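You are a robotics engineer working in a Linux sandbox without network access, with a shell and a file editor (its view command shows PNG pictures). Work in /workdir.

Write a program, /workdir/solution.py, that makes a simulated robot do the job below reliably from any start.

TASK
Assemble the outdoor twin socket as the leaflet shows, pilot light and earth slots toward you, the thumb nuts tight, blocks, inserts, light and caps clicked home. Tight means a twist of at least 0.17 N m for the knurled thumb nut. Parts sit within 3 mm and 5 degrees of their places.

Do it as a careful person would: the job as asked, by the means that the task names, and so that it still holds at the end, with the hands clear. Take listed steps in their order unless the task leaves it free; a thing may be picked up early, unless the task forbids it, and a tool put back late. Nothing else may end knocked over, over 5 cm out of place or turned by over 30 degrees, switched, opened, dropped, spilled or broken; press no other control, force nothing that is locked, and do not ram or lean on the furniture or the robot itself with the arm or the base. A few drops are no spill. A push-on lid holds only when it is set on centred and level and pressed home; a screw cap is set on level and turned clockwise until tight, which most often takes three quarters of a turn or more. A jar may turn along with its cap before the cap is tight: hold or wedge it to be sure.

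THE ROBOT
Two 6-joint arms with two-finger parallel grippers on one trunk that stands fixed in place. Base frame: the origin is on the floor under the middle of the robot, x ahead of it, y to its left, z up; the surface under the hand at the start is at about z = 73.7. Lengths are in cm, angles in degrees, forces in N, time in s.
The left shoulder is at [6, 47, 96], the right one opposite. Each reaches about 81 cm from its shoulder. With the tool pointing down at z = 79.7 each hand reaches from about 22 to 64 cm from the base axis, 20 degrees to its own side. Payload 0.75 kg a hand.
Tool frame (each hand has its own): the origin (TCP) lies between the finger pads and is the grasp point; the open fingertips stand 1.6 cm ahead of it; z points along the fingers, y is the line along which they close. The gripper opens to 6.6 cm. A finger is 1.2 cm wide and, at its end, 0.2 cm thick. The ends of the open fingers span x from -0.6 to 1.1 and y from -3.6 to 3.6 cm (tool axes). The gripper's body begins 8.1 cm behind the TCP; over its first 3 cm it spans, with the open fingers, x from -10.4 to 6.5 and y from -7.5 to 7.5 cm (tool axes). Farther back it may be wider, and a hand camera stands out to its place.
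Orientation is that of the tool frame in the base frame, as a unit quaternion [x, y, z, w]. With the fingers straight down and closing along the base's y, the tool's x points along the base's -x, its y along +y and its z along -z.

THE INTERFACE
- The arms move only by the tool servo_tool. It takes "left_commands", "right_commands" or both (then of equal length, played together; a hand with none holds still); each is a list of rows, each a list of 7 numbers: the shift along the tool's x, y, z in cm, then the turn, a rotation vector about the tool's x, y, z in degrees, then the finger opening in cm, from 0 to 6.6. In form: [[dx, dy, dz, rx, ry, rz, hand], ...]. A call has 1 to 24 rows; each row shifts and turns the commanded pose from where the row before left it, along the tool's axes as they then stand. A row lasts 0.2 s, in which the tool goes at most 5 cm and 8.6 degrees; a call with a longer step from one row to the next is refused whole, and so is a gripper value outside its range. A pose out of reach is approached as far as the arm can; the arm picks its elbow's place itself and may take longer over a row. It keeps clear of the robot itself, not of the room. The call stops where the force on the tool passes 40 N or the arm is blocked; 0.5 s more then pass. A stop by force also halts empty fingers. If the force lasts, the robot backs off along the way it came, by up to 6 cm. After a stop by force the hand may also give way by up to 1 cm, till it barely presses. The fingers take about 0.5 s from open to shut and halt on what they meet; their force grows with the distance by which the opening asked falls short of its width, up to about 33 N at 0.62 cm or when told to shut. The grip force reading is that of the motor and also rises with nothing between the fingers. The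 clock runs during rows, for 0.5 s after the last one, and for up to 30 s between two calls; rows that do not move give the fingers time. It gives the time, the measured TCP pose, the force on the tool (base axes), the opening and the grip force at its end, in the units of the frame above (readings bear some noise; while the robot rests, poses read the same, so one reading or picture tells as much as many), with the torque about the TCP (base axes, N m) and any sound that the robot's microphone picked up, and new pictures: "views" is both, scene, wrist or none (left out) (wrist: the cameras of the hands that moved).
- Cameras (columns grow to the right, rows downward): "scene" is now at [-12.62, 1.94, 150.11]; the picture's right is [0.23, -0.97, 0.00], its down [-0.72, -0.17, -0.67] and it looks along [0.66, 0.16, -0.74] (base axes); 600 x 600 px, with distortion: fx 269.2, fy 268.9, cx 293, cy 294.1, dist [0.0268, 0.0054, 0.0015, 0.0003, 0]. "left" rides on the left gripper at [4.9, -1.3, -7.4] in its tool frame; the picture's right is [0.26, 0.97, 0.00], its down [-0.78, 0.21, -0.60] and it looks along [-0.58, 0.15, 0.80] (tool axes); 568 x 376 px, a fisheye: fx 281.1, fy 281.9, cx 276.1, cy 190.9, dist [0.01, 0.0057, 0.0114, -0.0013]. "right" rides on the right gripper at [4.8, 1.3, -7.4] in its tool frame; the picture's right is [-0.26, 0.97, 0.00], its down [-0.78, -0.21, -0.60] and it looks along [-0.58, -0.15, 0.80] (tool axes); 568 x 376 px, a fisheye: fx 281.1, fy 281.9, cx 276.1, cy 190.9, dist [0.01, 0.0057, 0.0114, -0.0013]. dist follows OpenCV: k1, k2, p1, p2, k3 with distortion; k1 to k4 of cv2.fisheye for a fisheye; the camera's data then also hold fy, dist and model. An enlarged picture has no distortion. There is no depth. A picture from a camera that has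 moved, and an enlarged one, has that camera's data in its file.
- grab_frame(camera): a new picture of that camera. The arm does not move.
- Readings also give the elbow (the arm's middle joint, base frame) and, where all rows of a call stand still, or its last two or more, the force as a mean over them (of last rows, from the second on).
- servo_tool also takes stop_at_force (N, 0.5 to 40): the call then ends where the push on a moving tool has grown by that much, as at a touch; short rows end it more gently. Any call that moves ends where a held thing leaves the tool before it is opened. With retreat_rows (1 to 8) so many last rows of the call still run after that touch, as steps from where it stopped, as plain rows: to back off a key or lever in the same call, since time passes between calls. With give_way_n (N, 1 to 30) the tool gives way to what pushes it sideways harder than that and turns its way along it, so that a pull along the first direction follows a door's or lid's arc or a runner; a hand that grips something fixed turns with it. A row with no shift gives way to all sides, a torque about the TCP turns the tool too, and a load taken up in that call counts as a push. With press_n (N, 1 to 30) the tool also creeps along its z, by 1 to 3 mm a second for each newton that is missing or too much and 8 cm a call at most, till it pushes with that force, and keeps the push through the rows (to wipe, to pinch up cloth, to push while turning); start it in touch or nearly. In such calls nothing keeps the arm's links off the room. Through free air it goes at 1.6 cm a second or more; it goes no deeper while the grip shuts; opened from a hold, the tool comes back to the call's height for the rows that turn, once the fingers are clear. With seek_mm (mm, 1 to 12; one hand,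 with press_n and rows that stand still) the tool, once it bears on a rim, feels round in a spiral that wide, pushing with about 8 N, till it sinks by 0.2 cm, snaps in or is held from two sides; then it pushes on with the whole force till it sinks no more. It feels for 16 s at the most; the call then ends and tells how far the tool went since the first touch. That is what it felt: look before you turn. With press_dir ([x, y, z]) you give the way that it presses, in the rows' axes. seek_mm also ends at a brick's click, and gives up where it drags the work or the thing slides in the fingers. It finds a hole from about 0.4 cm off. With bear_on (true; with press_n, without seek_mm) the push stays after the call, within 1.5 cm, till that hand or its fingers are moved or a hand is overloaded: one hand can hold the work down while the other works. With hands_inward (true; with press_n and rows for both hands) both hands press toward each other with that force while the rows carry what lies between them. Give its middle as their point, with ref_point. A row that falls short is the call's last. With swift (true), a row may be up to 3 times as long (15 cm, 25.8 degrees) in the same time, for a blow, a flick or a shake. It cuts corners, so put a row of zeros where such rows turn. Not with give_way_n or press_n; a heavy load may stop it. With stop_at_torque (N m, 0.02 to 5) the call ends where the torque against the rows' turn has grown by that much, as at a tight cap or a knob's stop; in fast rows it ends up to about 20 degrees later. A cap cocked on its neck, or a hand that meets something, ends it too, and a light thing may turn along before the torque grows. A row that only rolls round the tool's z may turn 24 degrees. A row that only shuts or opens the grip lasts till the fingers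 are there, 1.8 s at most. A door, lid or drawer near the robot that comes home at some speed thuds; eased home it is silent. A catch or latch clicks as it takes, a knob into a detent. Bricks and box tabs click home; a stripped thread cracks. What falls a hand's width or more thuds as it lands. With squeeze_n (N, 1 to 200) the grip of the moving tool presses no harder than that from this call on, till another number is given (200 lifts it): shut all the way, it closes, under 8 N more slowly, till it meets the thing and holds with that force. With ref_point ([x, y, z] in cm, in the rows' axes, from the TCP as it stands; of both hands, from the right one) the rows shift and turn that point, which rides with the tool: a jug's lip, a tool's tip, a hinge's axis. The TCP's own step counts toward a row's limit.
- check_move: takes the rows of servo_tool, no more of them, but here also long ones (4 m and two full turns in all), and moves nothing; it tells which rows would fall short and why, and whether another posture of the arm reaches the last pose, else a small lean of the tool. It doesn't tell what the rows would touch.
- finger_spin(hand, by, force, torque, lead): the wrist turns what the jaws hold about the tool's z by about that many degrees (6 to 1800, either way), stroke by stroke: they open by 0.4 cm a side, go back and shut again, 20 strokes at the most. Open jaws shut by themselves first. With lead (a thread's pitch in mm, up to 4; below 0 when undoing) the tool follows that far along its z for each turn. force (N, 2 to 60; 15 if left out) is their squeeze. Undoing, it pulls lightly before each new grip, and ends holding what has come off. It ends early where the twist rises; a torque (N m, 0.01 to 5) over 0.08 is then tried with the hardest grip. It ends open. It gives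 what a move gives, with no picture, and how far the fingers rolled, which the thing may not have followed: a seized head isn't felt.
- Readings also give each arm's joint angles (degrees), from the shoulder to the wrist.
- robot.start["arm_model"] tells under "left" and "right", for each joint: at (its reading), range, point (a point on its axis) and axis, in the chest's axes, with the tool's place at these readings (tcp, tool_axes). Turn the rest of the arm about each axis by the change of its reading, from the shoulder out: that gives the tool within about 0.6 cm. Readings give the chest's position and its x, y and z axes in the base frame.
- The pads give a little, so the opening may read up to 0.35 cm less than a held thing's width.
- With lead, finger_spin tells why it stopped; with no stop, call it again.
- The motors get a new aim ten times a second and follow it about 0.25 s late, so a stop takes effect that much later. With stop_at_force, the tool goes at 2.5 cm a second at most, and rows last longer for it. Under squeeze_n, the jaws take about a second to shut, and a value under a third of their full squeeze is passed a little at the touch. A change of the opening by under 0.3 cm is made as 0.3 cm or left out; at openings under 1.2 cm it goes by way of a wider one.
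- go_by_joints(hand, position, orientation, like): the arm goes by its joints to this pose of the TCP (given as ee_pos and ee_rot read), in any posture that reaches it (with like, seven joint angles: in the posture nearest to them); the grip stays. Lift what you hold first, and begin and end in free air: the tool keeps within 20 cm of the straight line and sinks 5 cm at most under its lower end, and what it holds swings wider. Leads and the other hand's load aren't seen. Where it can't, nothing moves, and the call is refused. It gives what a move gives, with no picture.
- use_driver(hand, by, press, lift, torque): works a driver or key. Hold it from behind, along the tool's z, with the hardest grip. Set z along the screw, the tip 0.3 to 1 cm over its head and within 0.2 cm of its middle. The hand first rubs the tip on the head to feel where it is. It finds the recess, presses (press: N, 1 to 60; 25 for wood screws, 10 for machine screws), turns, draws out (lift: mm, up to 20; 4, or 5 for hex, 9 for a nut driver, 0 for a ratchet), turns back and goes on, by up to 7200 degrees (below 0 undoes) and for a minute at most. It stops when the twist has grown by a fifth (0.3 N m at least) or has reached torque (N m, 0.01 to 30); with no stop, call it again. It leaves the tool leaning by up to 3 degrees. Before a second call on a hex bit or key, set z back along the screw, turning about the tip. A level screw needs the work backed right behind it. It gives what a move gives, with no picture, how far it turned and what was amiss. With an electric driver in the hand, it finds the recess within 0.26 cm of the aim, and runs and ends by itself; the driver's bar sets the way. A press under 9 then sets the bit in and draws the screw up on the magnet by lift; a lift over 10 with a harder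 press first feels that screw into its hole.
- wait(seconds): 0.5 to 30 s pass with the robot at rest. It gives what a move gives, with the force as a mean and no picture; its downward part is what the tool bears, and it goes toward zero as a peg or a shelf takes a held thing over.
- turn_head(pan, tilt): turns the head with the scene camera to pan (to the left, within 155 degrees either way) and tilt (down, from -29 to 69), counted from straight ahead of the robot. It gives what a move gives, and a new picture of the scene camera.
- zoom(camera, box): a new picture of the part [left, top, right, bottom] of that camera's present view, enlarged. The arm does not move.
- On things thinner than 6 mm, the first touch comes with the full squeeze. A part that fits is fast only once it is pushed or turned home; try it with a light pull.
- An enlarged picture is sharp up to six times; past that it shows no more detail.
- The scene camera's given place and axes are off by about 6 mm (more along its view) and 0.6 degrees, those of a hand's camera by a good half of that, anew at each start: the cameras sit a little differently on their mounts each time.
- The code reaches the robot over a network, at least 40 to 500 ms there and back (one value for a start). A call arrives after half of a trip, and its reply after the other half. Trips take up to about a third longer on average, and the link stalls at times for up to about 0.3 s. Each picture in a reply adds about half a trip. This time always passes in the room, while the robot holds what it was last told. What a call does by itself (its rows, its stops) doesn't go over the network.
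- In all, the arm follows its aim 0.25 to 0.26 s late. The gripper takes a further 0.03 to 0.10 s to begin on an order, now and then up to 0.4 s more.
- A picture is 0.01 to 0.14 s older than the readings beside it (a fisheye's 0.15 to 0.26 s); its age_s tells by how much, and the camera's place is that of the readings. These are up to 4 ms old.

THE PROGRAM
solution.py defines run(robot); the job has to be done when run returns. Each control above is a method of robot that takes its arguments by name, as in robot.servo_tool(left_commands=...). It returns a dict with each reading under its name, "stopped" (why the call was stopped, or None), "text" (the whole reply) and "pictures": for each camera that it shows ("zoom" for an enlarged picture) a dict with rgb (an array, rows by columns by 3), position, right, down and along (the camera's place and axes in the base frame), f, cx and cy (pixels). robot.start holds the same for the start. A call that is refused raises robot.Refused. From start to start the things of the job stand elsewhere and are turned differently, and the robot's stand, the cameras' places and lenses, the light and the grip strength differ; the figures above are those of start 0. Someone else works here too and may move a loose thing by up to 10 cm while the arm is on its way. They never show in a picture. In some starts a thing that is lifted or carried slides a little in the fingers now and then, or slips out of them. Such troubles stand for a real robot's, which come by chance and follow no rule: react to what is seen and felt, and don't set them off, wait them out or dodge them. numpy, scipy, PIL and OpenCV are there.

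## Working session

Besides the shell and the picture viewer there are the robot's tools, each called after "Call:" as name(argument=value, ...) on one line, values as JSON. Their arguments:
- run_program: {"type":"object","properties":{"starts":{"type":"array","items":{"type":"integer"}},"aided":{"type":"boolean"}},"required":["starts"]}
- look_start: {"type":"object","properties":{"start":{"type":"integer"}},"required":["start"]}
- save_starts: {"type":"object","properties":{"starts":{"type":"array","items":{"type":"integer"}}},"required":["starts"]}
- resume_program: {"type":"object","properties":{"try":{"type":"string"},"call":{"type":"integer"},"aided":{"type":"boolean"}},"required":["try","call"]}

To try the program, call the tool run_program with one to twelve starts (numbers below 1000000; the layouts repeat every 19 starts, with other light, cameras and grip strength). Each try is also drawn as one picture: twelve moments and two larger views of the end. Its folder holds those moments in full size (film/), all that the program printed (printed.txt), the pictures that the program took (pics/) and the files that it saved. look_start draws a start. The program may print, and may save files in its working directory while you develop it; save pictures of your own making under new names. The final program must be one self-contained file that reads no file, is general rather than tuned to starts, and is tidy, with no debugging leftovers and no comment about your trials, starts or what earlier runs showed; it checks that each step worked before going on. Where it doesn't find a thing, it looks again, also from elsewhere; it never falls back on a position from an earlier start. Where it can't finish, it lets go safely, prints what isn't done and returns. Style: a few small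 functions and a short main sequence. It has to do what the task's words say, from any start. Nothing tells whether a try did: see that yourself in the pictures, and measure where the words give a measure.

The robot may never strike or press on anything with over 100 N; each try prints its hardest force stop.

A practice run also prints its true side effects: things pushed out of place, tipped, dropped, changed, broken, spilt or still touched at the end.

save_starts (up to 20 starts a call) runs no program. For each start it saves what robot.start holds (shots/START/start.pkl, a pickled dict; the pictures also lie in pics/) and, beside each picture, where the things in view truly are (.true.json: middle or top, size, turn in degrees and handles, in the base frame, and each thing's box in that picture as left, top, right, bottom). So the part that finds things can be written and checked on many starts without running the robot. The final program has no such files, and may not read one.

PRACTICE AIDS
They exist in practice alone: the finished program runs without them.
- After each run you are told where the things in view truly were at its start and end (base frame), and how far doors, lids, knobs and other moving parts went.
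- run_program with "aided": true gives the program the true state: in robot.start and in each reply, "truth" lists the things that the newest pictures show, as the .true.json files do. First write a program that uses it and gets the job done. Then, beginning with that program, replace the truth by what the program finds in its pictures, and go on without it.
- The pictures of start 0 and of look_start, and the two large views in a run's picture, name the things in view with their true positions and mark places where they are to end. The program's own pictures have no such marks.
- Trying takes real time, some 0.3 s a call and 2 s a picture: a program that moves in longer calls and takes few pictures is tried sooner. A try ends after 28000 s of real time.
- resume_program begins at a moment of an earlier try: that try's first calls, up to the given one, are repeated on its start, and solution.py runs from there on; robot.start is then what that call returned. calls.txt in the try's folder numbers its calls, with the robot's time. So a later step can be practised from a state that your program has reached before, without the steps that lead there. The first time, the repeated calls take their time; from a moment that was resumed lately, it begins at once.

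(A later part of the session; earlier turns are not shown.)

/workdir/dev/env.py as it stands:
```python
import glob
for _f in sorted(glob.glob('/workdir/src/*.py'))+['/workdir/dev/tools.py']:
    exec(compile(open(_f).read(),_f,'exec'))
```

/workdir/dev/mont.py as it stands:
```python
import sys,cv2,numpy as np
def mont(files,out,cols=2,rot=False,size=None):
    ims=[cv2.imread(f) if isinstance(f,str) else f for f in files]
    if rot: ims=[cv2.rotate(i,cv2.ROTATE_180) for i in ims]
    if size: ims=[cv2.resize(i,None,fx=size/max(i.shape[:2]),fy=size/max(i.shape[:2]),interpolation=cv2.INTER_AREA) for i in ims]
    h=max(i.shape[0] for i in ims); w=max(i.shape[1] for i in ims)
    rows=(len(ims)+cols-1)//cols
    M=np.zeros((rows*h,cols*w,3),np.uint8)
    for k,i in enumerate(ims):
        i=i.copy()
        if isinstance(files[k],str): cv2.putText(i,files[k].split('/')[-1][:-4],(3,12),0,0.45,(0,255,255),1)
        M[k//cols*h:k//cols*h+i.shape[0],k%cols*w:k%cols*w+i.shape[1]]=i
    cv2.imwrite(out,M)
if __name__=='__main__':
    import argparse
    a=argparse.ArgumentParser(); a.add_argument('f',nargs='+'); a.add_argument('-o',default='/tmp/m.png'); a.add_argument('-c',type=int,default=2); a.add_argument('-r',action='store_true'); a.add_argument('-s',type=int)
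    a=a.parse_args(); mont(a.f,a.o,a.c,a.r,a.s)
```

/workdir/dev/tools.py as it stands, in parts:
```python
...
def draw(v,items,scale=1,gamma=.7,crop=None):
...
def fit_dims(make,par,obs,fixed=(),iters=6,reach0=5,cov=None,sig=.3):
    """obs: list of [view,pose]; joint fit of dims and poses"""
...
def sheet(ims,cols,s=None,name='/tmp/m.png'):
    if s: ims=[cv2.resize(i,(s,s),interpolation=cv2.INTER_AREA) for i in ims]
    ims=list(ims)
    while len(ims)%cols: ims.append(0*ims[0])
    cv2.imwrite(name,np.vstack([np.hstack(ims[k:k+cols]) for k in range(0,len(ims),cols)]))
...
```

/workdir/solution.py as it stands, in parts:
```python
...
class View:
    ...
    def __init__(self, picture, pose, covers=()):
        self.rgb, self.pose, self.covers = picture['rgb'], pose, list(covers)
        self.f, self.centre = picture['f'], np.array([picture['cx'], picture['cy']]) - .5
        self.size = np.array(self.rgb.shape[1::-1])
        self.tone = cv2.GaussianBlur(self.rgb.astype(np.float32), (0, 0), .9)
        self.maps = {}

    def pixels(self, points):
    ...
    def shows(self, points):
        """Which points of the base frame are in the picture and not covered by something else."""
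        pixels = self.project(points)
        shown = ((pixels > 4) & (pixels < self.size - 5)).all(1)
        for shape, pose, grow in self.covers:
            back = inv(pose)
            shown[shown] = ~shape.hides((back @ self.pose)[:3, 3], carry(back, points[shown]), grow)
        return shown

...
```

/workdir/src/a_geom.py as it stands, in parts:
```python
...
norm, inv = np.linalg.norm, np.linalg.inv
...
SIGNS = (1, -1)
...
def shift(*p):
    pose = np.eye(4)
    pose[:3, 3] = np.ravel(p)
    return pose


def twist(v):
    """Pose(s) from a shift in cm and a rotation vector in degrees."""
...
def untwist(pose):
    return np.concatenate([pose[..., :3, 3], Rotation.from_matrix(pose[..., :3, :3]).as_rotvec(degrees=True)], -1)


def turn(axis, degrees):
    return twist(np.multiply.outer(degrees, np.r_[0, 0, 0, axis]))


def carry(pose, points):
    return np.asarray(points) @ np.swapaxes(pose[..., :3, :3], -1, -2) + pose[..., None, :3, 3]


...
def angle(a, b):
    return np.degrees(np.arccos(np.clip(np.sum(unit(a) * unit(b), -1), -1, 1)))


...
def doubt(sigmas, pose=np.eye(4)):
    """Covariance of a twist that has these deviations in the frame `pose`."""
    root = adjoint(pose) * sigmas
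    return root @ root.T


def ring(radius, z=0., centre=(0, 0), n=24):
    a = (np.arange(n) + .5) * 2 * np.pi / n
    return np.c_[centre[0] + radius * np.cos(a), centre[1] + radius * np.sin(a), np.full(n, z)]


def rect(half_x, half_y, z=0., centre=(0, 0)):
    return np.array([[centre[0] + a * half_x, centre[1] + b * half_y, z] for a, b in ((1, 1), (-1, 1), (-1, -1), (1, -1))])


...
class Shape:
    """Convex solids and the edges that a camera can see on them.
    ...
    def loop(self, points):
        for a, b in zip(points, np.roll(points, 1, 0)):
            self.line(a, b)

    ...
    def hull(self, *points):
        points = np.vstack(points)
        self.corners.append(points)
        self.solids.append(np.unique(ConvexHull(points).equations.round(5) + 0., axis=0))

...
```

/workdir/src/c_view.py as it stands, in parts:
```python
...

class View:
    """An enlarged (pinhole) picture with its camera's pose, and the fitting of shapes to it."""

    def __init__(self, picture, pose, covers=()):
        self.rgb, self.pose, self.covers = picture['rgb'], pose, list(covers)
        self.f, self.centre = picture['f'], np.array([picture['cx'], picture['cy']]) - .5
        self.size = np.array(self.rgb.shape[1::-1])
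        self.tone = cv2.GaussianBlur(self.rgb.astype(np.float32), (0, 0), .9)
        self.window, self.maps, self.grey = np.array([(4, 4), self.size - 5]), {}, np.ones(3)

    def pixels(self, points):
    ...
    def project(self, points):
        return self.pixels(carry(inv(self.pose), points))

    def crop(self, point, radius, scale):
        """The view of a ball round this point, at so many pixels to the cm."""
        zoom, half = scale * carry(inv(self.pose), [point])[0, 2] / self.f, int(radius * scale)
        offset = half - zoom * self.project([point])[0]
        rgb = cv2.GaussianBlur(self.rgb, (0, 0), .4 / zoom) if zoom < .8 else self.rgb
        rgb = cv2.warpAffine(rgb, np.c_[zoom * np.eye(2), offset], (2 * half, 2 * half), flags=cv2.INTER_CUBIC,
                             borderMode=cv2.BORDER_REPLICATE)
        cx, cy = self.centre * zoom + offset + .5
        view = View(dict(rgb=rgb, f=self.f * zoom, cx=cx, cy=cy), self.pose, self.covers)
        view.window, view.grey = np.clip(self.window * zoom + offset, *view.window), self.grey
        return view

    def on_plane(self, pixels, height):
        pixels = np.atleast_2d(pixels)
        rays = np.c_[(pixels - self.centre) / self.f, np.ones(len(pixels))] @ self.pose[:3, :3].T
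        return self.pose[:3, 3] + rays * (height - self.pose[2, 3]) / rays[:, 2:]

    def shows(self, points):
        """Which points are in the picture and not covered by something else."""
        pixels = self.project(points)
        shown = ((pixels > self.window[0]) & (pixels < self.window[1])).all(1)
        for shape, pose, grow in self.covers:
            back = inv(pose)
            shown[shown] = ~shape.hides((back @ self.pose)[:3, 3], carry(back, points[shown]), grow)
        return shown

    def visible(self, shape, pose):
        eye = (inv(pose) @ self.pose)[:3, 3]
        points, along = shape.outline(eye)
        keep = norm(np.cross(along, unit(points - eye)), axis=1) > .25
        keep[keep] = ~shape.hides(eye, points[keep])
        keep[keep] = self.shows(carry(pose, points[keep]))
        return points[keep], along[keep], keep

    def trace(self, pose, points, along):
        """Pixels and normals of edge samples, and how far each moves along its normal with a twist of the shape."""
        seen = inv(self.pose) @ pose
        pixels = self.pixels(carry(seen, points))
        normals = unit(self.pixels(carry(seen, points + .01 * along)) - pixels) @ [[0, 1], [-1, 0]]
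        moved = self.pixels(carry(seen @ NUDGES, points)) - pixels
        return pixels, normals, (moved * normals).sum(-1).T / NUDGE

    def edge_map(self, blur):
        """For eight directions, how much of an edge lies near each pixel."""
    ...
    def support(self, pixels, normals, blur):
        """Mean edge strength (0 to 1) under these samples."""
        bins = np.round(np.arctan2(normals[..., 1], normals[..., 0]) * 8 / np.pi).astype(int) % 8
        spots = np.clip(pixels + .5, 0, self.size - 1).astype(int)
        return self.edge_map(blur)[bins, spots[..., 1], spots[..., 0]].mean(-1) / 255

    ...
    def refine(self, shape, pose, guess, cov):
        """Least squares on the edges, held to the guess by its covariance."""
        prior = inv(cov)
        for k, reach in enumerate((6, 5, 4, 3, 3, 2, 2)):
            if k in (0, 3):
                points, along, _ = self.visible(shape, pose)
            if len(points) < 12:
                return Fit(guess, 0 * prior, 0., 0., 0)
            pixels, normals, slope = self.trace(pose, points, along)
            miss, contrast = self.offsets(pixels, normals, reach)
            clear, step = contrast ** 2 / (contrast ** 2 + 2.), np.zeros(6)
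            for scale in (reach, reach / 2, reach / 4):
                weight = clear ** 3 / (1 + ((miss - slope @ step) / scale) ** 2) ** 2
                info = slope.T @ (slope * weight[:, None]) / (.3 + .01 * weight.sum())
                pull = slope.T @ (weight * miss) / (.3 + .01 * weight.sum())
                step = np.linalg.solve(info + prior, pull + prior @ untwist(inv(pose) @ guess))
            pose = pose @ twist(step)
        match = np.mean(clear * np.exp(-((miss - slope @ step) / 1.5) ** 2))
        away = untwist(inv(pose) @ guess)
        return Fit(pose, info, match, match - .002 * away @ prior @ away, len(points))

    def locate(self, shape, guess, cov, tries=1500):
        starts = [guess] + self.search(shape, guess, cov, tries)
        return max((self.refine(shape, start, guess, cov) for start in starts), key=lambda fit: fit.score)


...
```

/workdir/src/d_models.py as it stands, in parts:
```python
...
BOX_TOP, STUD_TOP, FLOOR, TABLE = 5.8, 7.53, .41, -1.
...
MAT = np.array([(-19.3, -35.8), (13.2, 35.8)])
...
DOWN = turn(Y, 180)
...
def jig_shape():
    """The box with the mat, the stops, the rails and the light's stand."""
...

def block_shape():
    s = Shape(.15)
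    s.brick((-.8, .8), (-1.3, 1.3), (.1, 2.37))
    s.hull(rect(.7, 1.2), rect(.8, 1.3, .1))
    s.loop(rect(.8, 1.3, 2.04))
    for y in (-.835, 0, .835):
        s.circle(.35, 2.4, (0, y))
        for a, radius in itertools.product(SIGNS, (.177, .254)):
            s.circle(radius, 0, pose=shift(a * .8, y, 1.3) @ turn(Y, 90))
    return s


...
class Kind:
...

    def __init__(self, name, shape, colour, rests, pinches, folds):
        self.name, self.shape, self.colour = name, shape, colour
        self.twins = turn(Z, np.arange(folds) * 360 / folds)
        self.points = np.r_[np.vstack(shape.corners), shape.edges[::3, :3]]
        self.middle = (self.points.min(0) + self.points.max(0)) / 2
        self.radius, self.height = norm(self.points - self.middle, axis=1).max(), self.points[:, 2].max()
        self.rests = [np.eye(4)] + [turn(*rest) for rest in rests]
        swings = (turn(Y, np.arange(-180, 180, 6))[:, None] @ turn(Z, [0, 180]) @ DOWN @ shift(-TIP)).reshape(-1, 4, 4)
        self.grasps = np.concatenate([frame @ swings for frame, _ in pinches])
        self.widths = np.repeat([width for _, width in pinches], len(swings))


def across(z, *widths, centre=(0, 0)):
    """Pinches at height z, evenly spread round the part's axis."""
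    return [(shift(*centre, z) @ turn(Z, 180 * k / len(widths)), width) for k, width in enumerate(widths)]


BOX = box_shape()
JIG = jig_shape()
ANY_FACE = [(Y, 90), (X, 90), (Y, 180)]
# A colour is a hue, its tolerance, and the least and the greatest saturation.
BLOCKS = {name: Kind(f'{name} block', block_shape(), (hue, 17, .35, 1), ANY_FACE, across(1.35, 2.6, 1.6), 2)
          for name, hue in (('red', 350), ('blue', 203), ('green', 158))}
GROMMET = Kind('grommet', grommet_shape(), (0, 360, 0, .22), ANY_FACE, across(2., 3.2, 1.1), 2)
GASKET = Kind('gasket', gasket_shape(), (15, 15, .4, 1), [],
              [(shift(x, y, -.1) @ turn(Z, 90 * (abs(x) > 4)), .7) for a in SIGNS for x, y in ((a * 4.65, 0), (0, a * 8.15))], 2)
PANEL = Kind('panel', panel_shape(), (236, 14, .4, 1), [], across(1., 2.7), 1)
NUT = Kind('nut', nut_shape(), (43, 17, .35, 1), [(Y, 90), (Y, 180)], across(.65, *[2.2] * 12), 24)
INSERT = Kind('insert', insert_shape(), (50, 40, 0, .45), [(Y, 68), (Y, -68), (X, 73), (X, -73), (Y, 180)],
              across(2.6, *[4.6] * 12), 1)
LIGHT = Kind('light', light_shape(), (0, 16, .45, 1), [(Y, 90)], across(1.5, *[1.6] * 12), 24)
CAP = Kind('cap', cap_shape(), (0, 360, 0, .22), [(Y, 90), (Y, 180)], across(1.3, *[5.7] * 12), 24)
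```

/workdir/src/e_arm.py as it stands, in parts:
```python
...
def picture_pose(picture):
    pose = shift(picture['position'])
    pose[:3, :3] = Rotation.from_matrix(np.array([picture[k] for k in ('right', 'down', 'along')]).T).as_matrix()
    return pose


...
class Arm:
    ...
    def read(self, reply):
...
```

View /tmp/m.png

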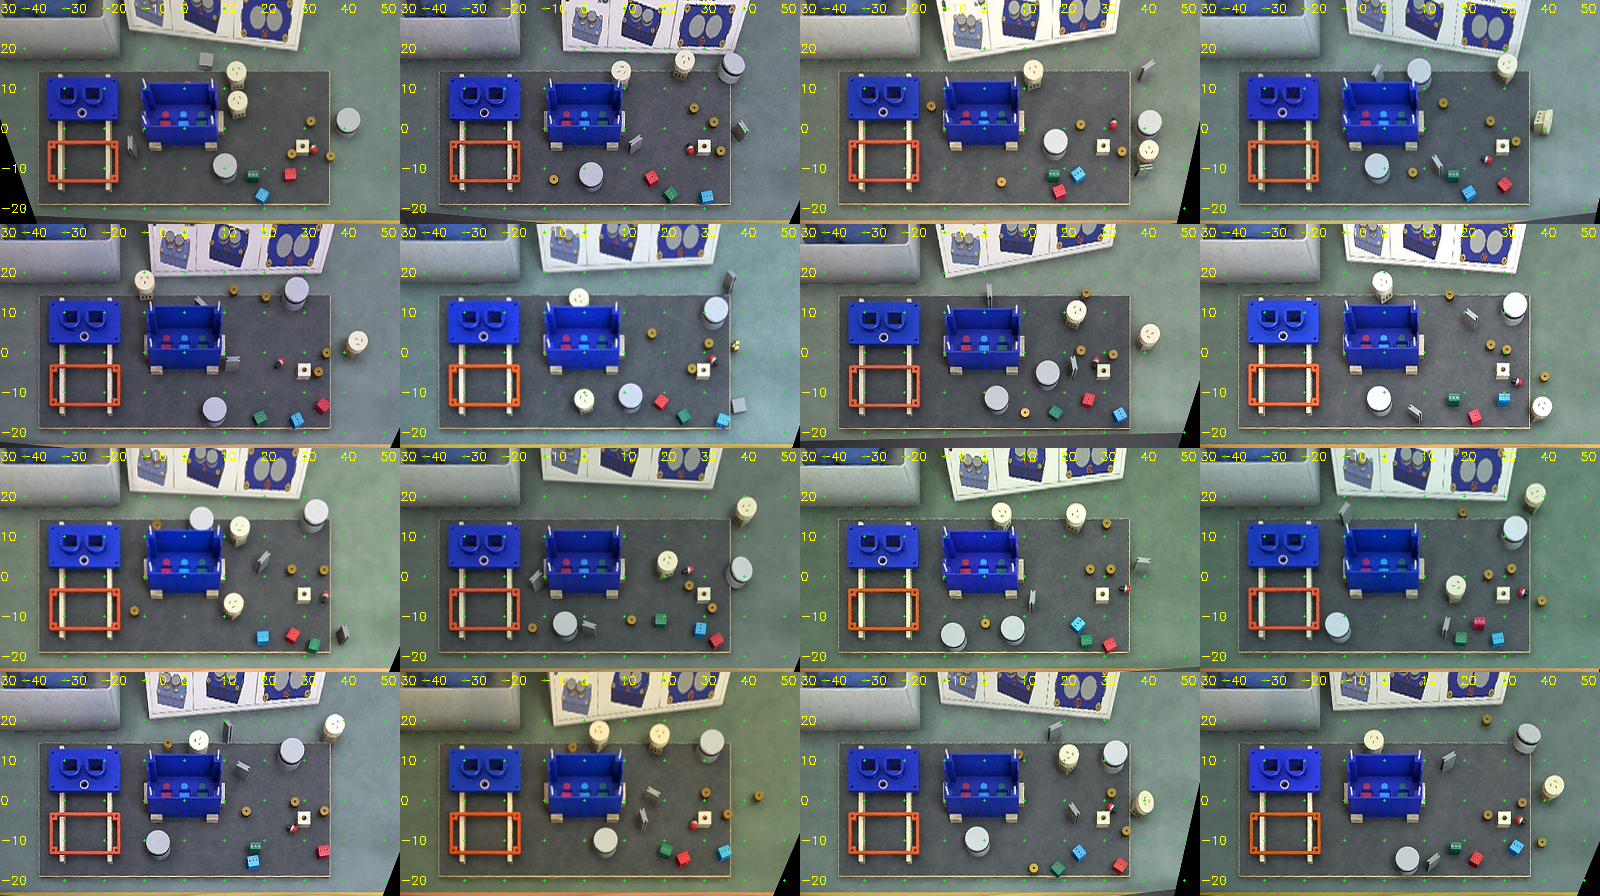

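```bash
cd /workdir && python - <<'E'
s=open('src/c_view.py').read()
a=s.index("    def crop("); b=s.index("    def on_plane")
s=s[:a]+'''    def from_above(self, point, radius, scale):
        """What the camera would show round this point if it faced down, at so many pixels to the cm."""
        pose, half = shift(self.pose[:3, 3]) @ DOWN, int(radius * scale)
        x, y, z = scale * carry(inv(pose), [point])[0]
        lens = lambda f, cx, cy: np.array([[f, 0, cx], [0, f, cy], [0, 0, 1]])
        warp = lens(z, half - x, half - y) @ (inv(pose) @ self.pose)[:3, :3] @ inv(lens(self.f, *self.centre))
        rgb = cv2.GaussianBlur(self.rgb, (0, 0), .3 * self.f / norm([x, y, z]))
        rgb = cv2.warpPerspective(rgb, warp, (2 * half, 2 * half), borderMode=cv2.BORDER_REPLICATE)
        return View(dict(rgb=rgb, f=z, cx=half - x + .5, cy=half - y + .5), pose)

    def likeness(self, colour):
        """Which pixels have this colour."""
        if colour not in self.maps:
            hue, saturation, value = cv2.split(cv2.cvtColor(self.tone, cv2.COLOR_RGB2HSV))
            self.maps[colour] = ((abs((hue - colour[0] + 180) % 360 - 180) < colour[1] + 2 / (saturation + .001))
                                 & (saturation >= colour[2]) & (saturation <= colour[3]) & (value > 25))
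        return self.maps[colour]

'''+s[b:]
s=s.replace("        self.window, self.maps, self.grey = np.array([(4, 4), self.size - 5]), {}, np.ones(3)\n","        self.maps = {}\n")
s=s.replace("shown = ((pixels > self.window[0]) & (pixels < self.window[1])).all(1)","shown = ((pixels > 4) & (pixels < self.size - 5)).all(1)")
open('src/c_view.py','w').write(s)
E
cat > src/e_find.py <<'E'


# ---------------------------------------------------------------- finding loose parts

RESTING, PROPPED = (.3, .3, .12, .5, .5, 6), (.3, .3, .3, 10, 10, 6)


def ground(points):
    on_mat = ((points[..., :2] > MAT[0] - .2) & (points[..., :2] < MAT[1] + .2)).all(-1)
    return np.where(on_mat, 0., TABLE)


def middle_of(kind, pose):
    return carry(pose, [kind.middle])[..., 0, :]


def laid(kind, attitude, place):
    """Pose(s) of a part in this attitude with its middle over a place and its lowest point level with it."""
    pose = attitude.copy()
    pose[..., :3, 3] += place - middle_of(kind, pose)
    pose[..., 2, 3] += place[2] - carry(pose, kind.points)[..., 2].min(-1)
    return pose


def leeway(kind, pose, sigmas):
    """Covariance for a part that may be off by these deviations about its middle, along the axes of the jig."""
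    return doubt(sigmas, inv(pose) @ shift(middle_of(kind, pose)))


def inner_pixels(pixels):
    return np.concatenate([pixels.mean(0) + share * (pixels[::3] - pixels.mean(0)) for share in (.4, .8)])


def weigh(view, kind, fit):
    """The fit, scored by how much of the picture speaks for it."""
    if fit.count < 12:
        return fit._replace(score=0.)
    pixels = inner_pixels(view.project(carry(fit.pose, view.visible(kind.shape, fit.pose)[0])))
    columns, rows = np.clip(pixels, 0, view.size - 1).astype(int).T
    tinted = min(1, view.likeness(kind.colour)[rows, columns].mean() / kind.colour[4])
    return fit._replace(match=fit.match * tinted, score=(fit.score * tinted - .2) * np.sqrt(fit.count / len(kind.shape.edges)))


def seat_fit(view, kind, guess, level=ground):
    """Fits a loose part near the guess, lying flat unless the picture shows it propped up."""
    eye, middle = view.pose[:3, 3], middle_of(kind, guess)
    flat = guess
    for _ in range(2):
        height = middle_of(kind, laid(kind, guess, level(middle_of(kind, flat)) * Z))[2]
        flat = shift((eye - middle) * (height - middle[2]) / (eye - middle)[2]) @ guess
    resting, propped = (weigh(view, kind, view.locate(kind.shape, flat, leeway(kind, flat, sigmas), 300))
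                        for sigmas in (RESTING, PROPPED))
    return propped._replace(score=propped.score - .05) if propped.score - .05 > resting.score else resting


def rough_matches(view, kind, place, radius):
    """Slides the outline of each way that the part can lie over the picture; gives the best scores and poses."""
    scale = 22 / kind.radius
    centre, n = place + kind.middle[2] * Z, int(radius * scale)
    top = view.from_above(centre, radius + 2 * kind.radius, scale)
    grid = (np.indices((24, 24))[::-1].reshape(2, -1).T + .5) * top.size / 24
    shown = cv2.resize(view.shows(top.on_plane(grid, centre[2] + .5)).reshape(24, 24).astype(np.float32), top.size)
    tint = top.likeness(kind.colour) * shown
    if tint.sum() < 150:
        return []
    edges, found = (top.edge_map(3) / np.float32(255) - .25) * shown, []
    window = lambda image, u, v: image[v - n:v + n:2, u - n:u + n:2]
    whole = lambda pixels: np.clip(pixels + .5, n, top.size - n).astype(int)
    for pose in laid(kind, kind.attitudes, place):
        points, along, _ = top.visible(kind.shape, pose)
        pick = np.linspace(0, len(points) - 1, 60).astype(int)
        pixels, normals, _ = top.trace(pose, points[pick], along[pick])
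        score = np.mean([window(edges[k], *at) for k, at in zip(direction_bins(normals), whole(pixels))], 0)
        tinted = np.mean([window(tint, *at) for at in whole(inner_pixels(pixels))[::2]], 0)
        score *= np.sqrt(len(points) / len(kind.shape.edges)) * np.minimum(1, tinted / kind.colour[4])
        for _ in range(3):
            v, u = np.unravel_index(score.argmax(), score.shape)
            found.append((score[v, u], shift((n - 2 * u) / scale, (2 * v - n) / scale, 0) @ pose))
            score[max(v - 8, 0):v + 9, max(u - 8, 0):u + 9] = 0
    return found


def same_place(kind, a, b):
    return norm(middle_of(kind, a) - middle_of(kind, b)) < kind.radius


def same_attitude(kind, a, b, within):
    return norm(untwist(inv(a) @ b @ kind.twins)[:, 3:], axis=1).min() < within


def spot(kind, sights, places, ways, level=ground):
    """Fits at the likeliest places within these (view, place, radius), in several ways at each; the best first."""
    rough = [(score, pose, view) for view, place, radius in sights for score, pose in rough_matches(view, kind, place, radius)]
    groups = []
    for score, pose, view in sorted(rough, key=lambda match: -match[0]):
        group = next((g for g in groups if same_place(kind, pose, g[0][1])), None)
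        if group is None and len(groups) < places and score > .05:
            groups.append([(view, pose)])
        elif group and len(group) < ways and not any(same_attitude(kind, pose, other, 25) for _, other in group):
            group.append((view, pose))
    return sorted((seat_fit(view, kind, pose, level) for group in groups for view, pose in group), key=lambda fit: -fit.score)
E
python - <<'E'
s=open('/workdir/src/c_view.py').read()
s=s.replace('''        bins = np.round(np.arctan2(normals[..., 1], normals[..., 0]) * 8 / np.pi).astype(int) % 8
''','').replace("[bins, spots","[direction_bins(normals), spots")
a=s.index("\n\nFit = "); tail=s[a:]; s=s[:a]
s=s.replace("class View:",tail.strip()+'''


def direction_bins(normals):
    return np.round(np.arctan2(normals[..., 1], normals[..., 0]) * 8 / np.pi).astype(int) % 8


class View:''')
open('/workdir/src/c_view.py','w').write(s)
s=open('/workdir/src/d_models.py').read()
s=s.replace("        self.rests = [np.eye(4)] + [turn(*rest) for rest in rests]\n","""        self.attitudes = np.concatenate([turn(Z, np.arange(0, 360 / (1 if tilt % 180 else folds), 15)) @ turn(axis, tilt)
                                         for axis, tilt in [(Y, 0)] + rests])
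""")
s=s.replace("# A colour is a hue, its tolerance, and the least and the greatest saturation.","# A colour is a hue, its tolerance, the least and the greatest saturation, and the share of the part that has it.")
for a,b in (("(hue, 17, .35, 1)",.5),("(0, 360, 0, .22)",.7),("(15, 15, .4, 1)",.001),("(236, 14, .4, 1)",.4),("(43, 17, .35, 1)",.6),("(50, 40, 0, .45)",.6),("(0, 16, .45, 1)",.15)):
    s=s.replace(a,a[:-1]+", "+str(b)[1:]+")")
open('/workdir/src/d_models.py','w').write(s)
E
git mv 2>/dev/null; mv src/e_arm.py src/f_arm.py
cat >> dev/tools.py <<'E'
def things(r):
    tr=r['truth']; return tr['things'] if isinstance(tr,dict) else tr
def true_jig(tr):
    pn=[t for t in tr if 'panel' in t['name']][0]; g=[t for t in tr if 'gasket' in t['name']][0]
    d=np.array(pn['centre'])-g['centre']; an=np.degrees(np.arctan2(d[1],d[0]))
    return shift(*pn['centre'][:2],pn['foot_top_z'][0]-1.2)@turn(Z,an)@shift(-5,-24,0)
def survey(st): return pickle.load(open(glob.glob(f'/workdir/runs/00[67]_start{st}/survey.pkl')[0],'rb'))
SURVEYS=[*range(14),15,17]
def is_kind(t,k): return all(w in t['name'] for w in k.name.split())
E
cat > dev/t_survey.py <<'E'
exec(open('/workdir/dev/env.py').read())
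for st in map(int,sys.argv[1:]):
    S=survey(st); tr=things(S[0]); J=true_jig(tr)
    p=S[1]['pictures']['zoom']; v=View(p,picture_pose(p)); f=v.locate(JIG,J,doubt([1,1,1,.6,.6,1]))
    cov=[(JIG,np.eye(4),-.1),(PANEL.shape,shift(5,24,1.2),0),(GASKET.shape,shift(-10,24,1.2),0)]
    V=[View(s['pictures']['zoom'],inv(f.pose)@picture_pose(s['pictures']['zoom']),cov) for s in S[2:5]]
    sights=[]
    for x in (-13,1,14):
        for y in range(-40,20,14):
            c=np.array([x,y,0.]); sights.append((min(V,key=lambda v:abs(v.project([c])[0]-300).max()),c,7.5))
    t0=time.time(); print('start',st)
    for k,n in [(b,1) for b in BLOCKS.values()]+[(LIGHT,1),(NUT,4),(CAP,2),(INSERT,2),(GROMMET,2)]:
        t1=time.time(); fits=spot(k,sights,n+2,3); out=[]
        for g in fits:
            if not any(same_place(k,g.pose,o.pose) for o in out): out.append(g)
        T=[t for t in tr if is_kind(t,k)]; txt=[]
        for g in out:
            m=middle_of(k,g.pose); e=[norm(carry(inv(J),[t['centre']])[0]-m) for t in T]; i=np.argmin(e)
            txt.append('%.2f/%.2f'%(g.score,g.match)+(' e%.1f t%d'%(e[i],angle(g.pose[:3,2],Z)-T[i]['tilt']) if e[i]<2 else ' FALSE(%d,%d)'%(m[0],m[1])))
        print('  ',k.name[:7],len(T),'%.1fs'%(time.time()-t1),' | '.join(txt))
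E
python dev/t_survey.py 0 3 > /tmp/o1 & python dev/t_survey.py 5 12; wait; cat /tmp/o1
```

```text
start 5
   red blo 1 4.9s 0.29/0.62 e0.1 t0 | 0.20/0.54 FALSE(-1,4) | 0.08/0.42 FALSE(-2,-31) | -0.03/0.16 FALSE(0,4)
   blue bl 1 2.0s 0.42/0.71 e0.2 t0 | 0.20/0.54 FALSE(0,0) | 0.20/0.56 FALSE(-17,-31)
   green b 1 2.2s 0.43/0.72 e0.2 t0 | 0.17/0.50 FALSE(-1,-4) | -0.02/0.17 FALSE(2,-3)
   light 1 2.0s 0.32/0.75 FALSE(1,4) | 0.26/0.62 FALSE(-6,16) | 0.26/0.63 e0.0 t-8
   nut 4 1.8s 0.48/0.87 e0.1 t0 | 0.47/0.86 e0.2 t0 | 0.46/0.85 e0.1 t0 | 0.38/0.64 e0.2 t0 | 0.20/0.46 FALSE(23,-18) | 0.00/0.21 e1.6 t89
   cap 2 2.7s 0.50/0.79 e0.1 t0 | 0.48/0.76 e0.1 t0 | 0.22/0.57 FALSE(22,9) | 0.21/0.45 FALSE(-14,0)
   insert 2 4.2s 0.53/0.90 e0.2 t0 | 0.32/0.77 FALSE(-11,16) | 0.29/0.72 FALSE(-4,16)
   grommet 2 3.5s 0.39/0.72 FALSE(0,-9) | 0.28/0.60 FALSE(-5,-29) | 0.18/0.51 FALSE(-2,20) | 0.15/0.60 FALSE(-12,20)
start 12
   red blo 1 2.0s 0.33/0.67 e0.4 t0 | 0.17/0.57 FALSE(-12,16) | 0.03/0.39 FALSE(-7,16)
   blue bl 1 1.5s 0.36/0.71 e0.3 t0 | 0.23/0.60 FALSE(-1,0) | 0.15/0.40 e1.9 t0 | 0.06/0.27 FALSE(0,0)
   green b 1 1.4s 0.48/0.79 e0.4 t0 | 0.19/0.61 FALSE(0,-4)
   light 1 1.4s 0.38/0.62 e0.7 t0 | 0.18/0.49 FALSE(-6,16) | 0.12/0.64 FALSE(-13,16)
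   nut 4 2.2s 0.52/0.92 e0.3 t0 | 0.51/0.91 e0.4 t0 | 0.49/0.88 e0.1 t0 | 0.49/0.88 e0.3 t0 | 0.13/0.39 FALSE(-2,9)
   cap 2 1.7s 0.53/0.82 e0.3 t0 | 0.51/0.80 e0.1 t0 | 0.29/0.63 FALSE(21,7) | 0.19/0.57 FALSE(-11,17)
   insert 2 3.6s 0.47/0.83 e0.4 t0 | 0.43/0.81 e0.2 t0 | 0.32/0.70 FALSE(-9,16) | 0.32/0.74 FALSE(-12,16) | 0.30/0.70 FALSE(-4,16)
   grommet 2 2.4s 0.31/0.58 FALSE(22,8) | 0.31/0.65 FALSE(-5,-29) | 0.22/0.69 FALSE(-2,20) | 0.15/0.60 FALSE(-12,20)
start 0
   red blo 1 3.9s 0.31/0.62 e0.2 t0 | 0.18/0.59 FALSE(-6,-31) | 0.11/0.46 FALSE(0,4)
   blue bl 1 2.2s 0.37/0.66 e0.0 t0 | 0.08/0.37 FALSE(-18,-21) | 0.06/0.28 FALSE(0,0)
   green b 1 1.6s 0.46/0.75 e0.0 t0 | 0.18/0.52 FALSE(0,-4)
   light 1 1.6s 0.36/0.68 e0.1 t0 | 0.29/0.75 FALSE(22,-19) | 0.28/0.71 FALSE(21,-19) | 0.23/0.61 e1.3 t-45 | 0.16/0.48 FALSE(-5,18)
   nut 4 2.1s 0.50/0.90 e0.1 t0 | 0.48/0.87 e0.2 t0 | 0.45/0.83 e0.1 t0 | 0.19/0.43 FALSE(22,-14) | 0.12/0.34 FALSE(21,-24) | 0.08/0.37 FALSE(-6,-29)
   cap 2 1.7s 0.52/0.81 e0.2 t0 | 0.50/0.79 e0.0 t0 | 0.24/0.53 FALSE(22,-27) | 0.19/0.43 FALSE(3,-12)
   insert 2 3.8s 0.56/0.93 e0.1 t0 | 0.55/0.91 e0.1 t0 | 0.33/0.70 FALSE(-12,16) | 0.30/0.67 FALSE(-9,16) | 0.17/0.51 FALSE(-6,-28)
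   grommet 2 3.0s 0.43/0.80 e0.1 t0 | 0.39/0.73 e0.1 t0 | 0.36/0.69 FALSE(0,-9) | 0.32/0.66 FALSE(-5,-29)
start 3
   red blo 1 1.5s 0.33/0.66 e0.1 t0 | 0.17/0.50 FALSE(-1,4) | 0.16/0.54 FALSE(-9,-25) | -0.03/0.16 FALSE(0,4)
   blue bl 1 1.4s 0.40/0.69 e0.1 t0 | 0.30/0.93 FALSE(0,0) | -0.13/0.00 FALSE(-4,-7)
   green b 1 1.2s 0.48/0.78 e0.1 t0 | 0.19/0.54 FALSE(0,-4) | -0.06/0.13 FALSE(0,-4)
   light 1 1.3s 0.35/0.78 FALSE(20,-25) | 0.34/0.64 e1.1 t-89 | 0.25/0.67 FALSE(19,-24)
   nut 4 1.9s 0.51/0.91 e0.1 t0 | 0.49/0.89 e0.1 t0 | 0.49/0.88 e0.1 t0 | 0.48/0.87 e0.1 t0 | 0.17/0.48 FALSE(19,-30) | 0.13/0.36 FALSE(21,-19)
   cap 2 1.7s 0.49/0.78 e0.1 t0 | 0.46/0.76 e0.2 t0 | 0.30/0.65 FALSE(19,-32) | 0.19/0.43 FALSE(12,-29)
   insert 2 3.5s 0.56/0.93 e0.1 t0 | 0.43/0.76 e0.1 t0 | 0.38/0.69 FALSE(-9,16) | 0.25/0.55 FALSE(-4,16)
   grommet 2 2.3s 0.34/0.68 FALSE(-5,-29) | 0.28/0.60 FALSE(0,-8) | 0.12/0.35 FALSE(22,-19) | 0.04/0.29 FALSE(-2,-8)
```

```bash
cd /workdir && cat > /tmp/a.py <<'E'
exec(open('/workdir/dev/env.py').read())
def leaf(w=21.,h=29.7,lean=20.,z=0.):
    s=Shape(.71); T=shift(0,0,z)@turn(Y,lean); c=carry(T,[[0,-w,0],[0,w,0],[0,w,h],[0,-w,h]]); s.loop(c); s.hull(c,c+X); return s
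obs=[]
for st in (0,1,2,3,6,10,13,15):
    S=survey(st); J=true_jig(things(S[0]))
    p=S[1]['pictures']['zoom']; v=View(p,picture_pose(p)); f=v.locate(JIG,J,doubt([1,1,1,.6,.6,1]))
    p=S[0]['pictures']['scene']; K=np.array([[p['f'],0,p['cx']-.5],[0,p['fy'],p['cy']-.5],[0,0,1]]); K2=K.copy(); K2[1,1]=K[0,0]
    v=View({**p,'rgb':cv2.undistort(p['rgb'],K,np.array(p['dist']),None,K2)},inv(f.pose)@picture_pose(p))
    g=v.rgb.astype(int).sum(2); u=v.project([[x,y,-1] for x in (-10,0,10) for y in (-50,-47,42)]).astype(int); t=np.median(g[u[:,1],u[:,0]])
    m=cv2.morphologyEx((g>t*1.35).astype('u1'),cv2.MORPH_OPEN,np.ones((2,2))); c0=v.project([[25,-10,10]])[0]
    c=[c for c in cv2.findContours(m,0,1)[0] if cv2.pointPolygonTest(cv2.convexHull(c),c0,False)>0]
    obs.append([v,shift(21,-10,-1)])
sheet([draw(o[0],[(leaf(),o[1])],crop=330) for o in obs],4)
E
python /tmp/a.py
```

```text
(no output)
```

View /tmp/m.png

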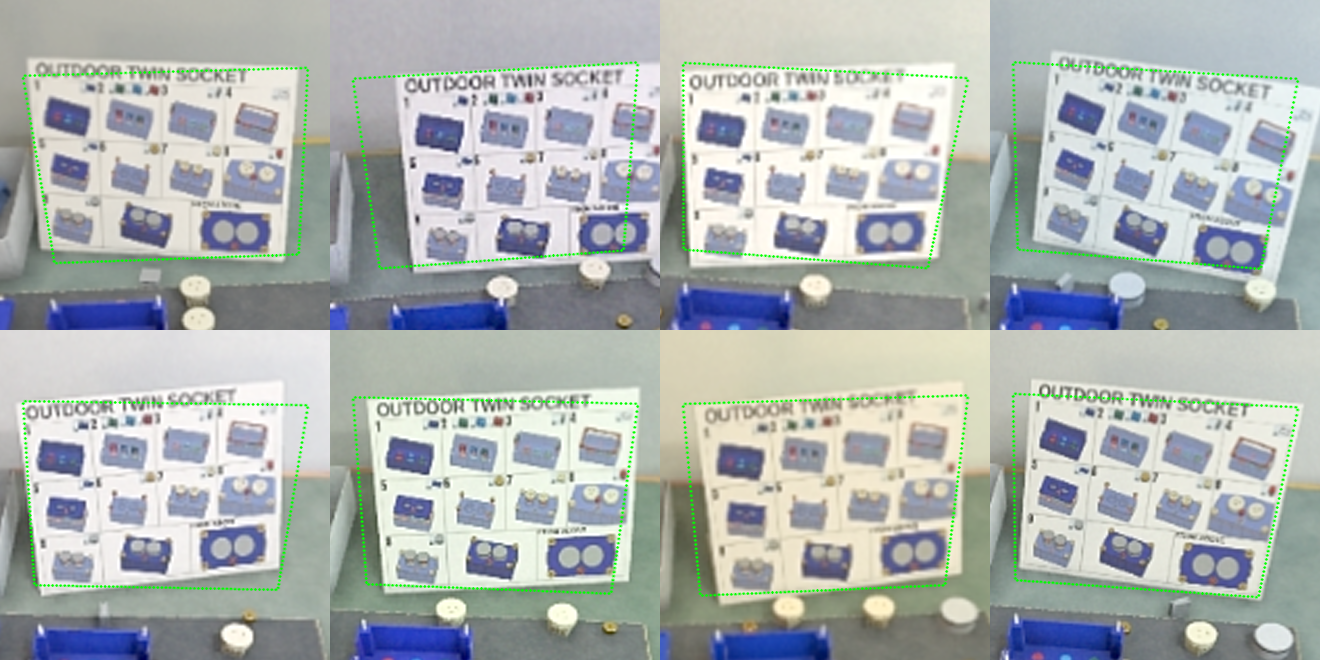

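```bash
cd /workdir && python - <<'E'
s=open('src/c_view.py').read()
s=s.replace('''    def on_plane(self, pixels, height):''','''    def explain(self, shape, pose):
        """Marks a thing as known: it covers what is behind it, and its edges are no sign of anything else."""
        for pixel in self.project(carry(pose, self.visible(shape, pose)[0]))[:, None] + self.strokes(shape, pose):
            cv2.polylines(self.explained, [pixel.round().astype(np.int32)], False, 1, 4)
        self.covers.append((shape, pose, -.1))

    def on_plane(self, pixels, height):''')
s=s.replace('''        for pixel in self.project(carry(pose, self.visible(shape, pose)[0]))[:, None] + self.strokes(shape, pose):
            cv2.polylines(self.explained, [pixel.round().astype(np.int32)], False, 1, 4)
''','''        points, along, _ = self.visible(shape, pose)
        strokes = np.stack([self.project(carry(pose, points + a * shape.step / 2 * along)) for a in SIGNS], 1)
        cv2.polylines(self.explained, list(strokes.round().astype(np.int32)), False, 1, 4)
''')
s=s.replace("        self.maps = {}\n","        self.maps, self.explained = {}, np.zeros(self.rgb.shape[:2], np.uint8)\n")
s=s.replace("        for shape, pose, grow in self.covers:","        shown[shown] = self.explained[tuple(pixels[shown, ::-1].round().astype(int).T)] == 0\n        for shape, pose, grow in self.covers:")
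open('src/c_view.py','w').write(s)
s=open('src/e_find.py').read()
a=s.index("def inner_pixels"); b=s.index("def seat_fit")
s=s[:a]+'''def colour_probes(view, kind, pose):
    """Pixels that should have the part's colour (weights above zero) and pixels that should not."""
    rim = view.project(carry(pose, kind.painted))
    rim = rim[np.argmax(rim @ ring(1, n=12)[:, :2].T, 0)]
    rim = np.r_[rim, (rim + np.roll(rim, 1, 0)) / 2][::2]
    pixels = np.concatenate([rim.mean(0) + share * (rim - rim.mean(0)) for share in (.45, .8, 1.4)])
    return pixels, np.repeat([.5, .5, -1. * (kind.colour[2] > 0)], len(rim)) / len(rim) / kind.colour[4]


def weigh(view, kind, fit):
    """The fit, scored by how much of the picture speaks for it."""
    pixels, weights = colour_probes(view, kind, fit.pose)
    columns, rows = np.clip(pixels, 0, view.size - 1).astype(int).T
    tinted = np.clip(view.likeness(kind.colour)[rows, columns] @ weights, 0, 1)
    return fit._replace(match=fit.match * tinted, score=(fit.score * tinted - .2) * np.sqrt(fit.count / len(kind.shape.edges)))


'''+s[b:]
a=s.index("    grid = (np.indices"); b=s.index("    edges, found")
s=s[:a]+'''    tint = top.likeness(kind.colour)
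    if tint.sum() < 100:
        return []
    grid = (np.indices((48, 48))[::-1].reshape(2, -1).T + .5) * top.size / 48
    shown = cv2.resize(view.shows(top.on_plane(grid, centre[2] + .5)).reshape(48, 48).astype(np.float32), top.size)
    shown = cv2.erode(shown, np.ones((3, 3)))
'''+s[b:]
s=s.replace('''        tinted = np.mean([window(tint, *at) for at in whole(inner_pixels(pixels))[::2]], 0)
        score *= np.sqrt(len(points) / len(kind.shape.edges)) * np.minimum(1, tinted / kind.colour[4])''','''        probes, weights = colour_probes(top, kind, pose)
        tinted = np.tensordot(weights, [window(tint, *at) for at in whole(probes)], 1)
        score *= np.sqrt(len(points) / len(kind.shape.edges)) * tinted.clip(0, 1)''')
s+='''

def find_leaflet(view):
    """Pose of the leaflet: its foot and sides are a step from dark to bright."""
    poses = twist([(x, y, TABLE, 0, 0, yaw) for x in np.arange(14, 30, .4) for y in range(-22, 4) for yaw in range(-14, 15)])
    bright, step = view.tone.mean(2), 0
    for a in SIGNS:
        foot = [(.15 * a, y, .4 * a) for y in range(-20, 21, 2)]
        sides = [(.3 * z, b * (21 - .7 * a), z) for b in SIGNS for z in range(1, 7)]
        u, v = np.moveaxis(np.clip(view.project(carry(poses, foot + sides)), 0, view.size - 1).astype(int), -1, 0)
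        step = step + a * bright[v, u] * (1 if a > 0 else 1.15)
    return poses[step.clip(-10, 30).sum(1).argmax()]
'''
open('src/e_find.py','w').write(s)
s=open('src/d_models.py').read()
s=s.replace("def __init__(self, name, shape, colour, rests, pinches, folds):","def __init__(self, name, shape, colour, rests, pinches, folds, painted_above=-1):")
s=s.replace("        self.middle = (self","        self.painted = self.points[self.points[:, 2] > painted_above]\n        self.middle = (self")
s=s.replace("(0, 16, .45, 1, .15), [(Y, 90)], across(1.5, *[1.6] * 12), 24)","(0, 16, .45, 1, .5), [(Y, 90)], across(1.5, *[1.6] * 12), 24, 1.59)").replace("(0, 360, 0, .22, .7)","(0, 360, 0, .3, .7)").replace("(hue, 17, .35, 1, .5)","(hue, 17, .35, 1, .65)")
s=s.replace('''def block_shape():''','''def leaflet_shape():
    s = Shape(1)
    s.hull(rect(4, 21, 0, (4, 0)), rect(.5, 21, 28.7, (8.5, 0)))
    return s


def block_shape():''').replace("JIG = jig_shape()\n","JIG, LEAFLET = jig_shape(), leaflet_shape()\n")
open('src/d_models.py','w').write(s)
s=open('dev/t_survey.py').read()
s=s.replace("    cov=[(JIG,np.eye(4),-.1),(PANEL.shape,shift(5,24,1.2),0),(GASKET.shape,shift(-10,24,1.2),0)]\n","    LF=find_leaflet(View(p,inv(f.pose)@picture_pose(p))); cov=[]\n")
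s=s.replace("    sights=[]\n","    sights=[]\n    for v in V:\n        for sh,T in ((PANEL.shape,shift(5,24,1.2)),(GASKET.shape,shift(-10,24,1.2)),(JIG,np.eye(4)),(LEAFLET,LF)): v.explain(sh,T)\n")
s=s.replace("print('start',st)","print('start',st,untwist(LF)[[0,1,5]]); line=''")
s=s.replace("        print('  ',k.name[:7],len(T),'%.1fs'%(time.time()-t1),' | '.join(txt))","""        good=[x for x in txt[:len(T)] if 'FALSE' not in x and abs(int(x.split('t')[1]))<9 and float(x.split('e')[1][:3])<.75]
        if len(good)<n or float(good[-1][:4])<.25 or (len(txt)>n and float(txt[n].split('/')[0])>.2): print('  ',k.name[:7],len(T),' | '.join(txt[:n+1]))
        for g in out[:n]:
            if g.score>.25:
                for v in V: v.explain(k.shape,g.pose)
    print('   %.0fs'%(time.time()-t0))""")
open('dev/t_survey.py','w').write(s)
s=open('/tmp/a.py').read()
s=s.replace("obs.append([v,shift(21,-10,-1)])","p=S[1]['pictures']['zoom']; obs.append([v,find_leaflet(View(p,inv(f.pose)@picture_pose(p)))])").replace("sheet([","fit_dims(leaf,dict(w=21.,h=29.7,lean=17.),obs,iters=10,reach0=7,cov=doubt([1,1,.001,.001,.001,2]),sig=3)\nsheet([")
open('/tmp/a.py','w').write(s)
E
python /tmp/a.py; python dev/t_survey.py 0 1 2 3 4 5 6 7 > /tmp/o1 & python dev/t_survey.py 8 9 10 11 12 13 15 17; wait; cat /tmp/o1
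```

```text
rms 0.192 w=21.239?, h=29.723?, lean=30.089?
start 8 [20. -8. -3.]
   light 1 0.18/0.51 e0.3 t-8 | -0.00/0.00 FALSE(21,-20)
   cap 2 0.49/0.82 e0.2 t0 | 0.24/0.59 FALSE(22,14) | 0.18/0.44 FALSE(9,-12)
   insert 2 0.52/0.88 e0.1 t0 | 0.51/0.88 e0.1 t0 | 0.27/0.64 FALSE(22,11)
   grommet 2 0.47/0.88 e0.2 t0 | 0.45/0.83 e0.1 t0 | 0.39/0.67 FALSE(22,16)
   20s
start 9 [ 22.4 -11.   -3. ]
   light 1 0.24/0.52 e0.1 t0 | 0.06/0.45 FALSE(-12,16)
   cap 2 0.48/0.76 e0.1 t0 | 0.40/0.78 e0.8 t-1 | 0.19/0.44 FALSE(0,-19)
   insert 2 0.57/0.93 e0.1 t0 | 0.54/0.89 e0.2 t0 | 0.25/0.60 FALSE(-11,17)
   grommet 2 0.35/0.67 e0.1 t179 | 0.35/0.66 e0.1 t179 | 0.32/0.63 FALSE(21,16)
   19s
start 10 [ 21.2 -13.    7. ]
   grommet 2 0.46/0.83 e0.2 t0 | 0.32/0.63 e0.3 t179 | 0.10/0.53 FALSE(-8,18)
   20s
start 11 [19.2 -9.  -3. ]
   cap 2 0.50/0.79 e0.1 t0 | 0.47/0.77 e0.3 t0 | 0.21/0.65 FALSE(15,-35)
   grommet 2 0.46/0.83 e0.1 t0 | 0.16/0.63 FALSE(22,11) | 0.13/0.65 FALSE(20,-15)
   21s
start 12 [ 22. -12.   5.]
   grommet 2 0.40/0.67 FALSE(21,15) | 0.33/0.65 e0.2 t179 | 0.32/0.72 e0.8 t85
   27s
start 13 [ 20.8 -13.    6. ]
   light 1 0.35/0.77 e0.1 t0 | 0.22/0.62 e1.5 t-68
   grommet 2 0.42/0.78 e0.1 t0 | 0.31/0.62 FALSE(22,16) | 0.26/0.96 FALSE(20,6)
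   20s
start 15 [ 22. -10.  -6.]
   insert 2 0.56/0.94 e0.1 t0 | 0.47/0.89 e0.4 t0 | 0.24/0.59 FALSE(-11,16)
   grommet 2 0.36/0.68 e0.1 t179 | 0.34/0.71 e0.1 t0 | 0.22/0.66 FALSE(22,-31)
   18s
start 17 [22.8 -8.   2. ]
   insert 2 0.52/0.91 e0.2 t0 | 0.43/0.92 e0.1 t0 | 0.24/0.58 FALSE(-11,16)
   grommet 2 0.44/0.84 e0.1 t0 | 0.43/0.80 e0.1 t0 | 0.40/0.69 FALSE(22,16)
   20s
start 0 [22. -8. -6.]
   light 1 0.38/0.71 e0.1 t0 | 0.23/0.61 e1.3 t-45
   nut 4 0.50/0.90 e0.1 t0 | 0.47/0.88 e0.2 t0 | 0.39/0.81 e0.2 t0 | 0.01/0.22 FALSE(22,-14) | 0.00/0.21 FALSE(21,-25)
   insert 2 0.56/0.93 e0.1 t0 | 0.52/0.91 e0.1 t0 | 0.26/0.75 FALSE(20,-26)
   grommet 2 0.43/0.80 e0.1 t0 | 0.39/0.73 e0.1 t0 | 0.28/0.92 FALSE(21,-26)
   23s
start 1 [ 18.4 -16.   -1. ]
   cap 2 0.50/0.79 e0.1 t0 | 0.44/0.81 e0.3 t0 | 0.21/0.54 FALSE(20,4)
   insert 2 0.53/0.91 e0.1 t0 | 0.41/0.93 e0.0 t0 | 0.22/0.60 FALSE(-9,16)
   grommet 2 0.46/0.85 e0.0 t0 | 0.37/0.69 e0.1 t179 | 0.26/0.56 FALSE(21,5)
   19s
start 2 [ 20. -12.   8.]
   light 1 0.44/0.78 e0.2 t0 | 0.38/0.82 e1.4 t-55
   cap 2 0.51/0.80 e0.1 t0 | 0.49/0.78 e0.2 t0 | 0.25/0.69 FALSE(9,-11)
   insert 2 0.53/0.93 e0.1 t0 | 0.48/0.83 e0.2 t0 | 0.21/0.55 FALSE(-11,16)
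   grommet 2 0.38/0.73 e0.3 t0 | 0.31/0.66 e0.1 t0 | 0.30/0.53 FALSE(18,9)
   20s
start 3 [ 20. -12. -10.]
   grommet 2 0.43/0.80 e0.1 t0 | 0.12/0.43 FALSE(-9,17) | 0.11/0.38 FALSE(-5,8)
   18s
start 4 [ 19.6 -13.    1. ]
   nut 4 0.52/0.93 e0.3 t0 | 0.47/0.90 e0.2 t0 | 0.45/0.89 e0.3 t0 | 0.43/0.87 e0.3 t0 | 0.33/0.60 e1.7 t179
   grommet 2 0.35/0.66 e0.2 t179 | 0.29/0.73 FALSE(22,8) | 0.21/0.62 FALSE(19,7)
   21s
start 5 [ 20.8 -11.    2. ]
   cap 2 0.50/0.79 e0.1 t0 | 0.48/0.76 e0.1 t0 | 0.26/0.61 FALSE(21,9)
   insert 2 0.53/0.89 e0.2 t0 | 0.14/0.49 FALSE(-11,16) | 0.09/0.49 FALSE(-6,16)
   grommet 2 0.36/0.75 e0.6 t145 | 0.28/0.60 e0.2 t0 | 0.22/0.53 FALSE(21,10)
   21s
start 6 [ 22. -11.  11.]
   light 1 0.18/0.53 e0.2 t-5 | 0.08/0.40 FALSE(-14,15)
   grommet 2 0.50/0.79 e0.2 t0 | 0.41/0.77 e0.1 t0 | 0.37/0.92 FALSE(20,8)
   21s
start 7 [ 20.8 -12.   -5. ]
   insert 2 0.51/0.88 e0.0 t0 | 0.51/0.91 e0.1 t0 | 0.24/0.67 FALSE(-10,16)
   17s
```

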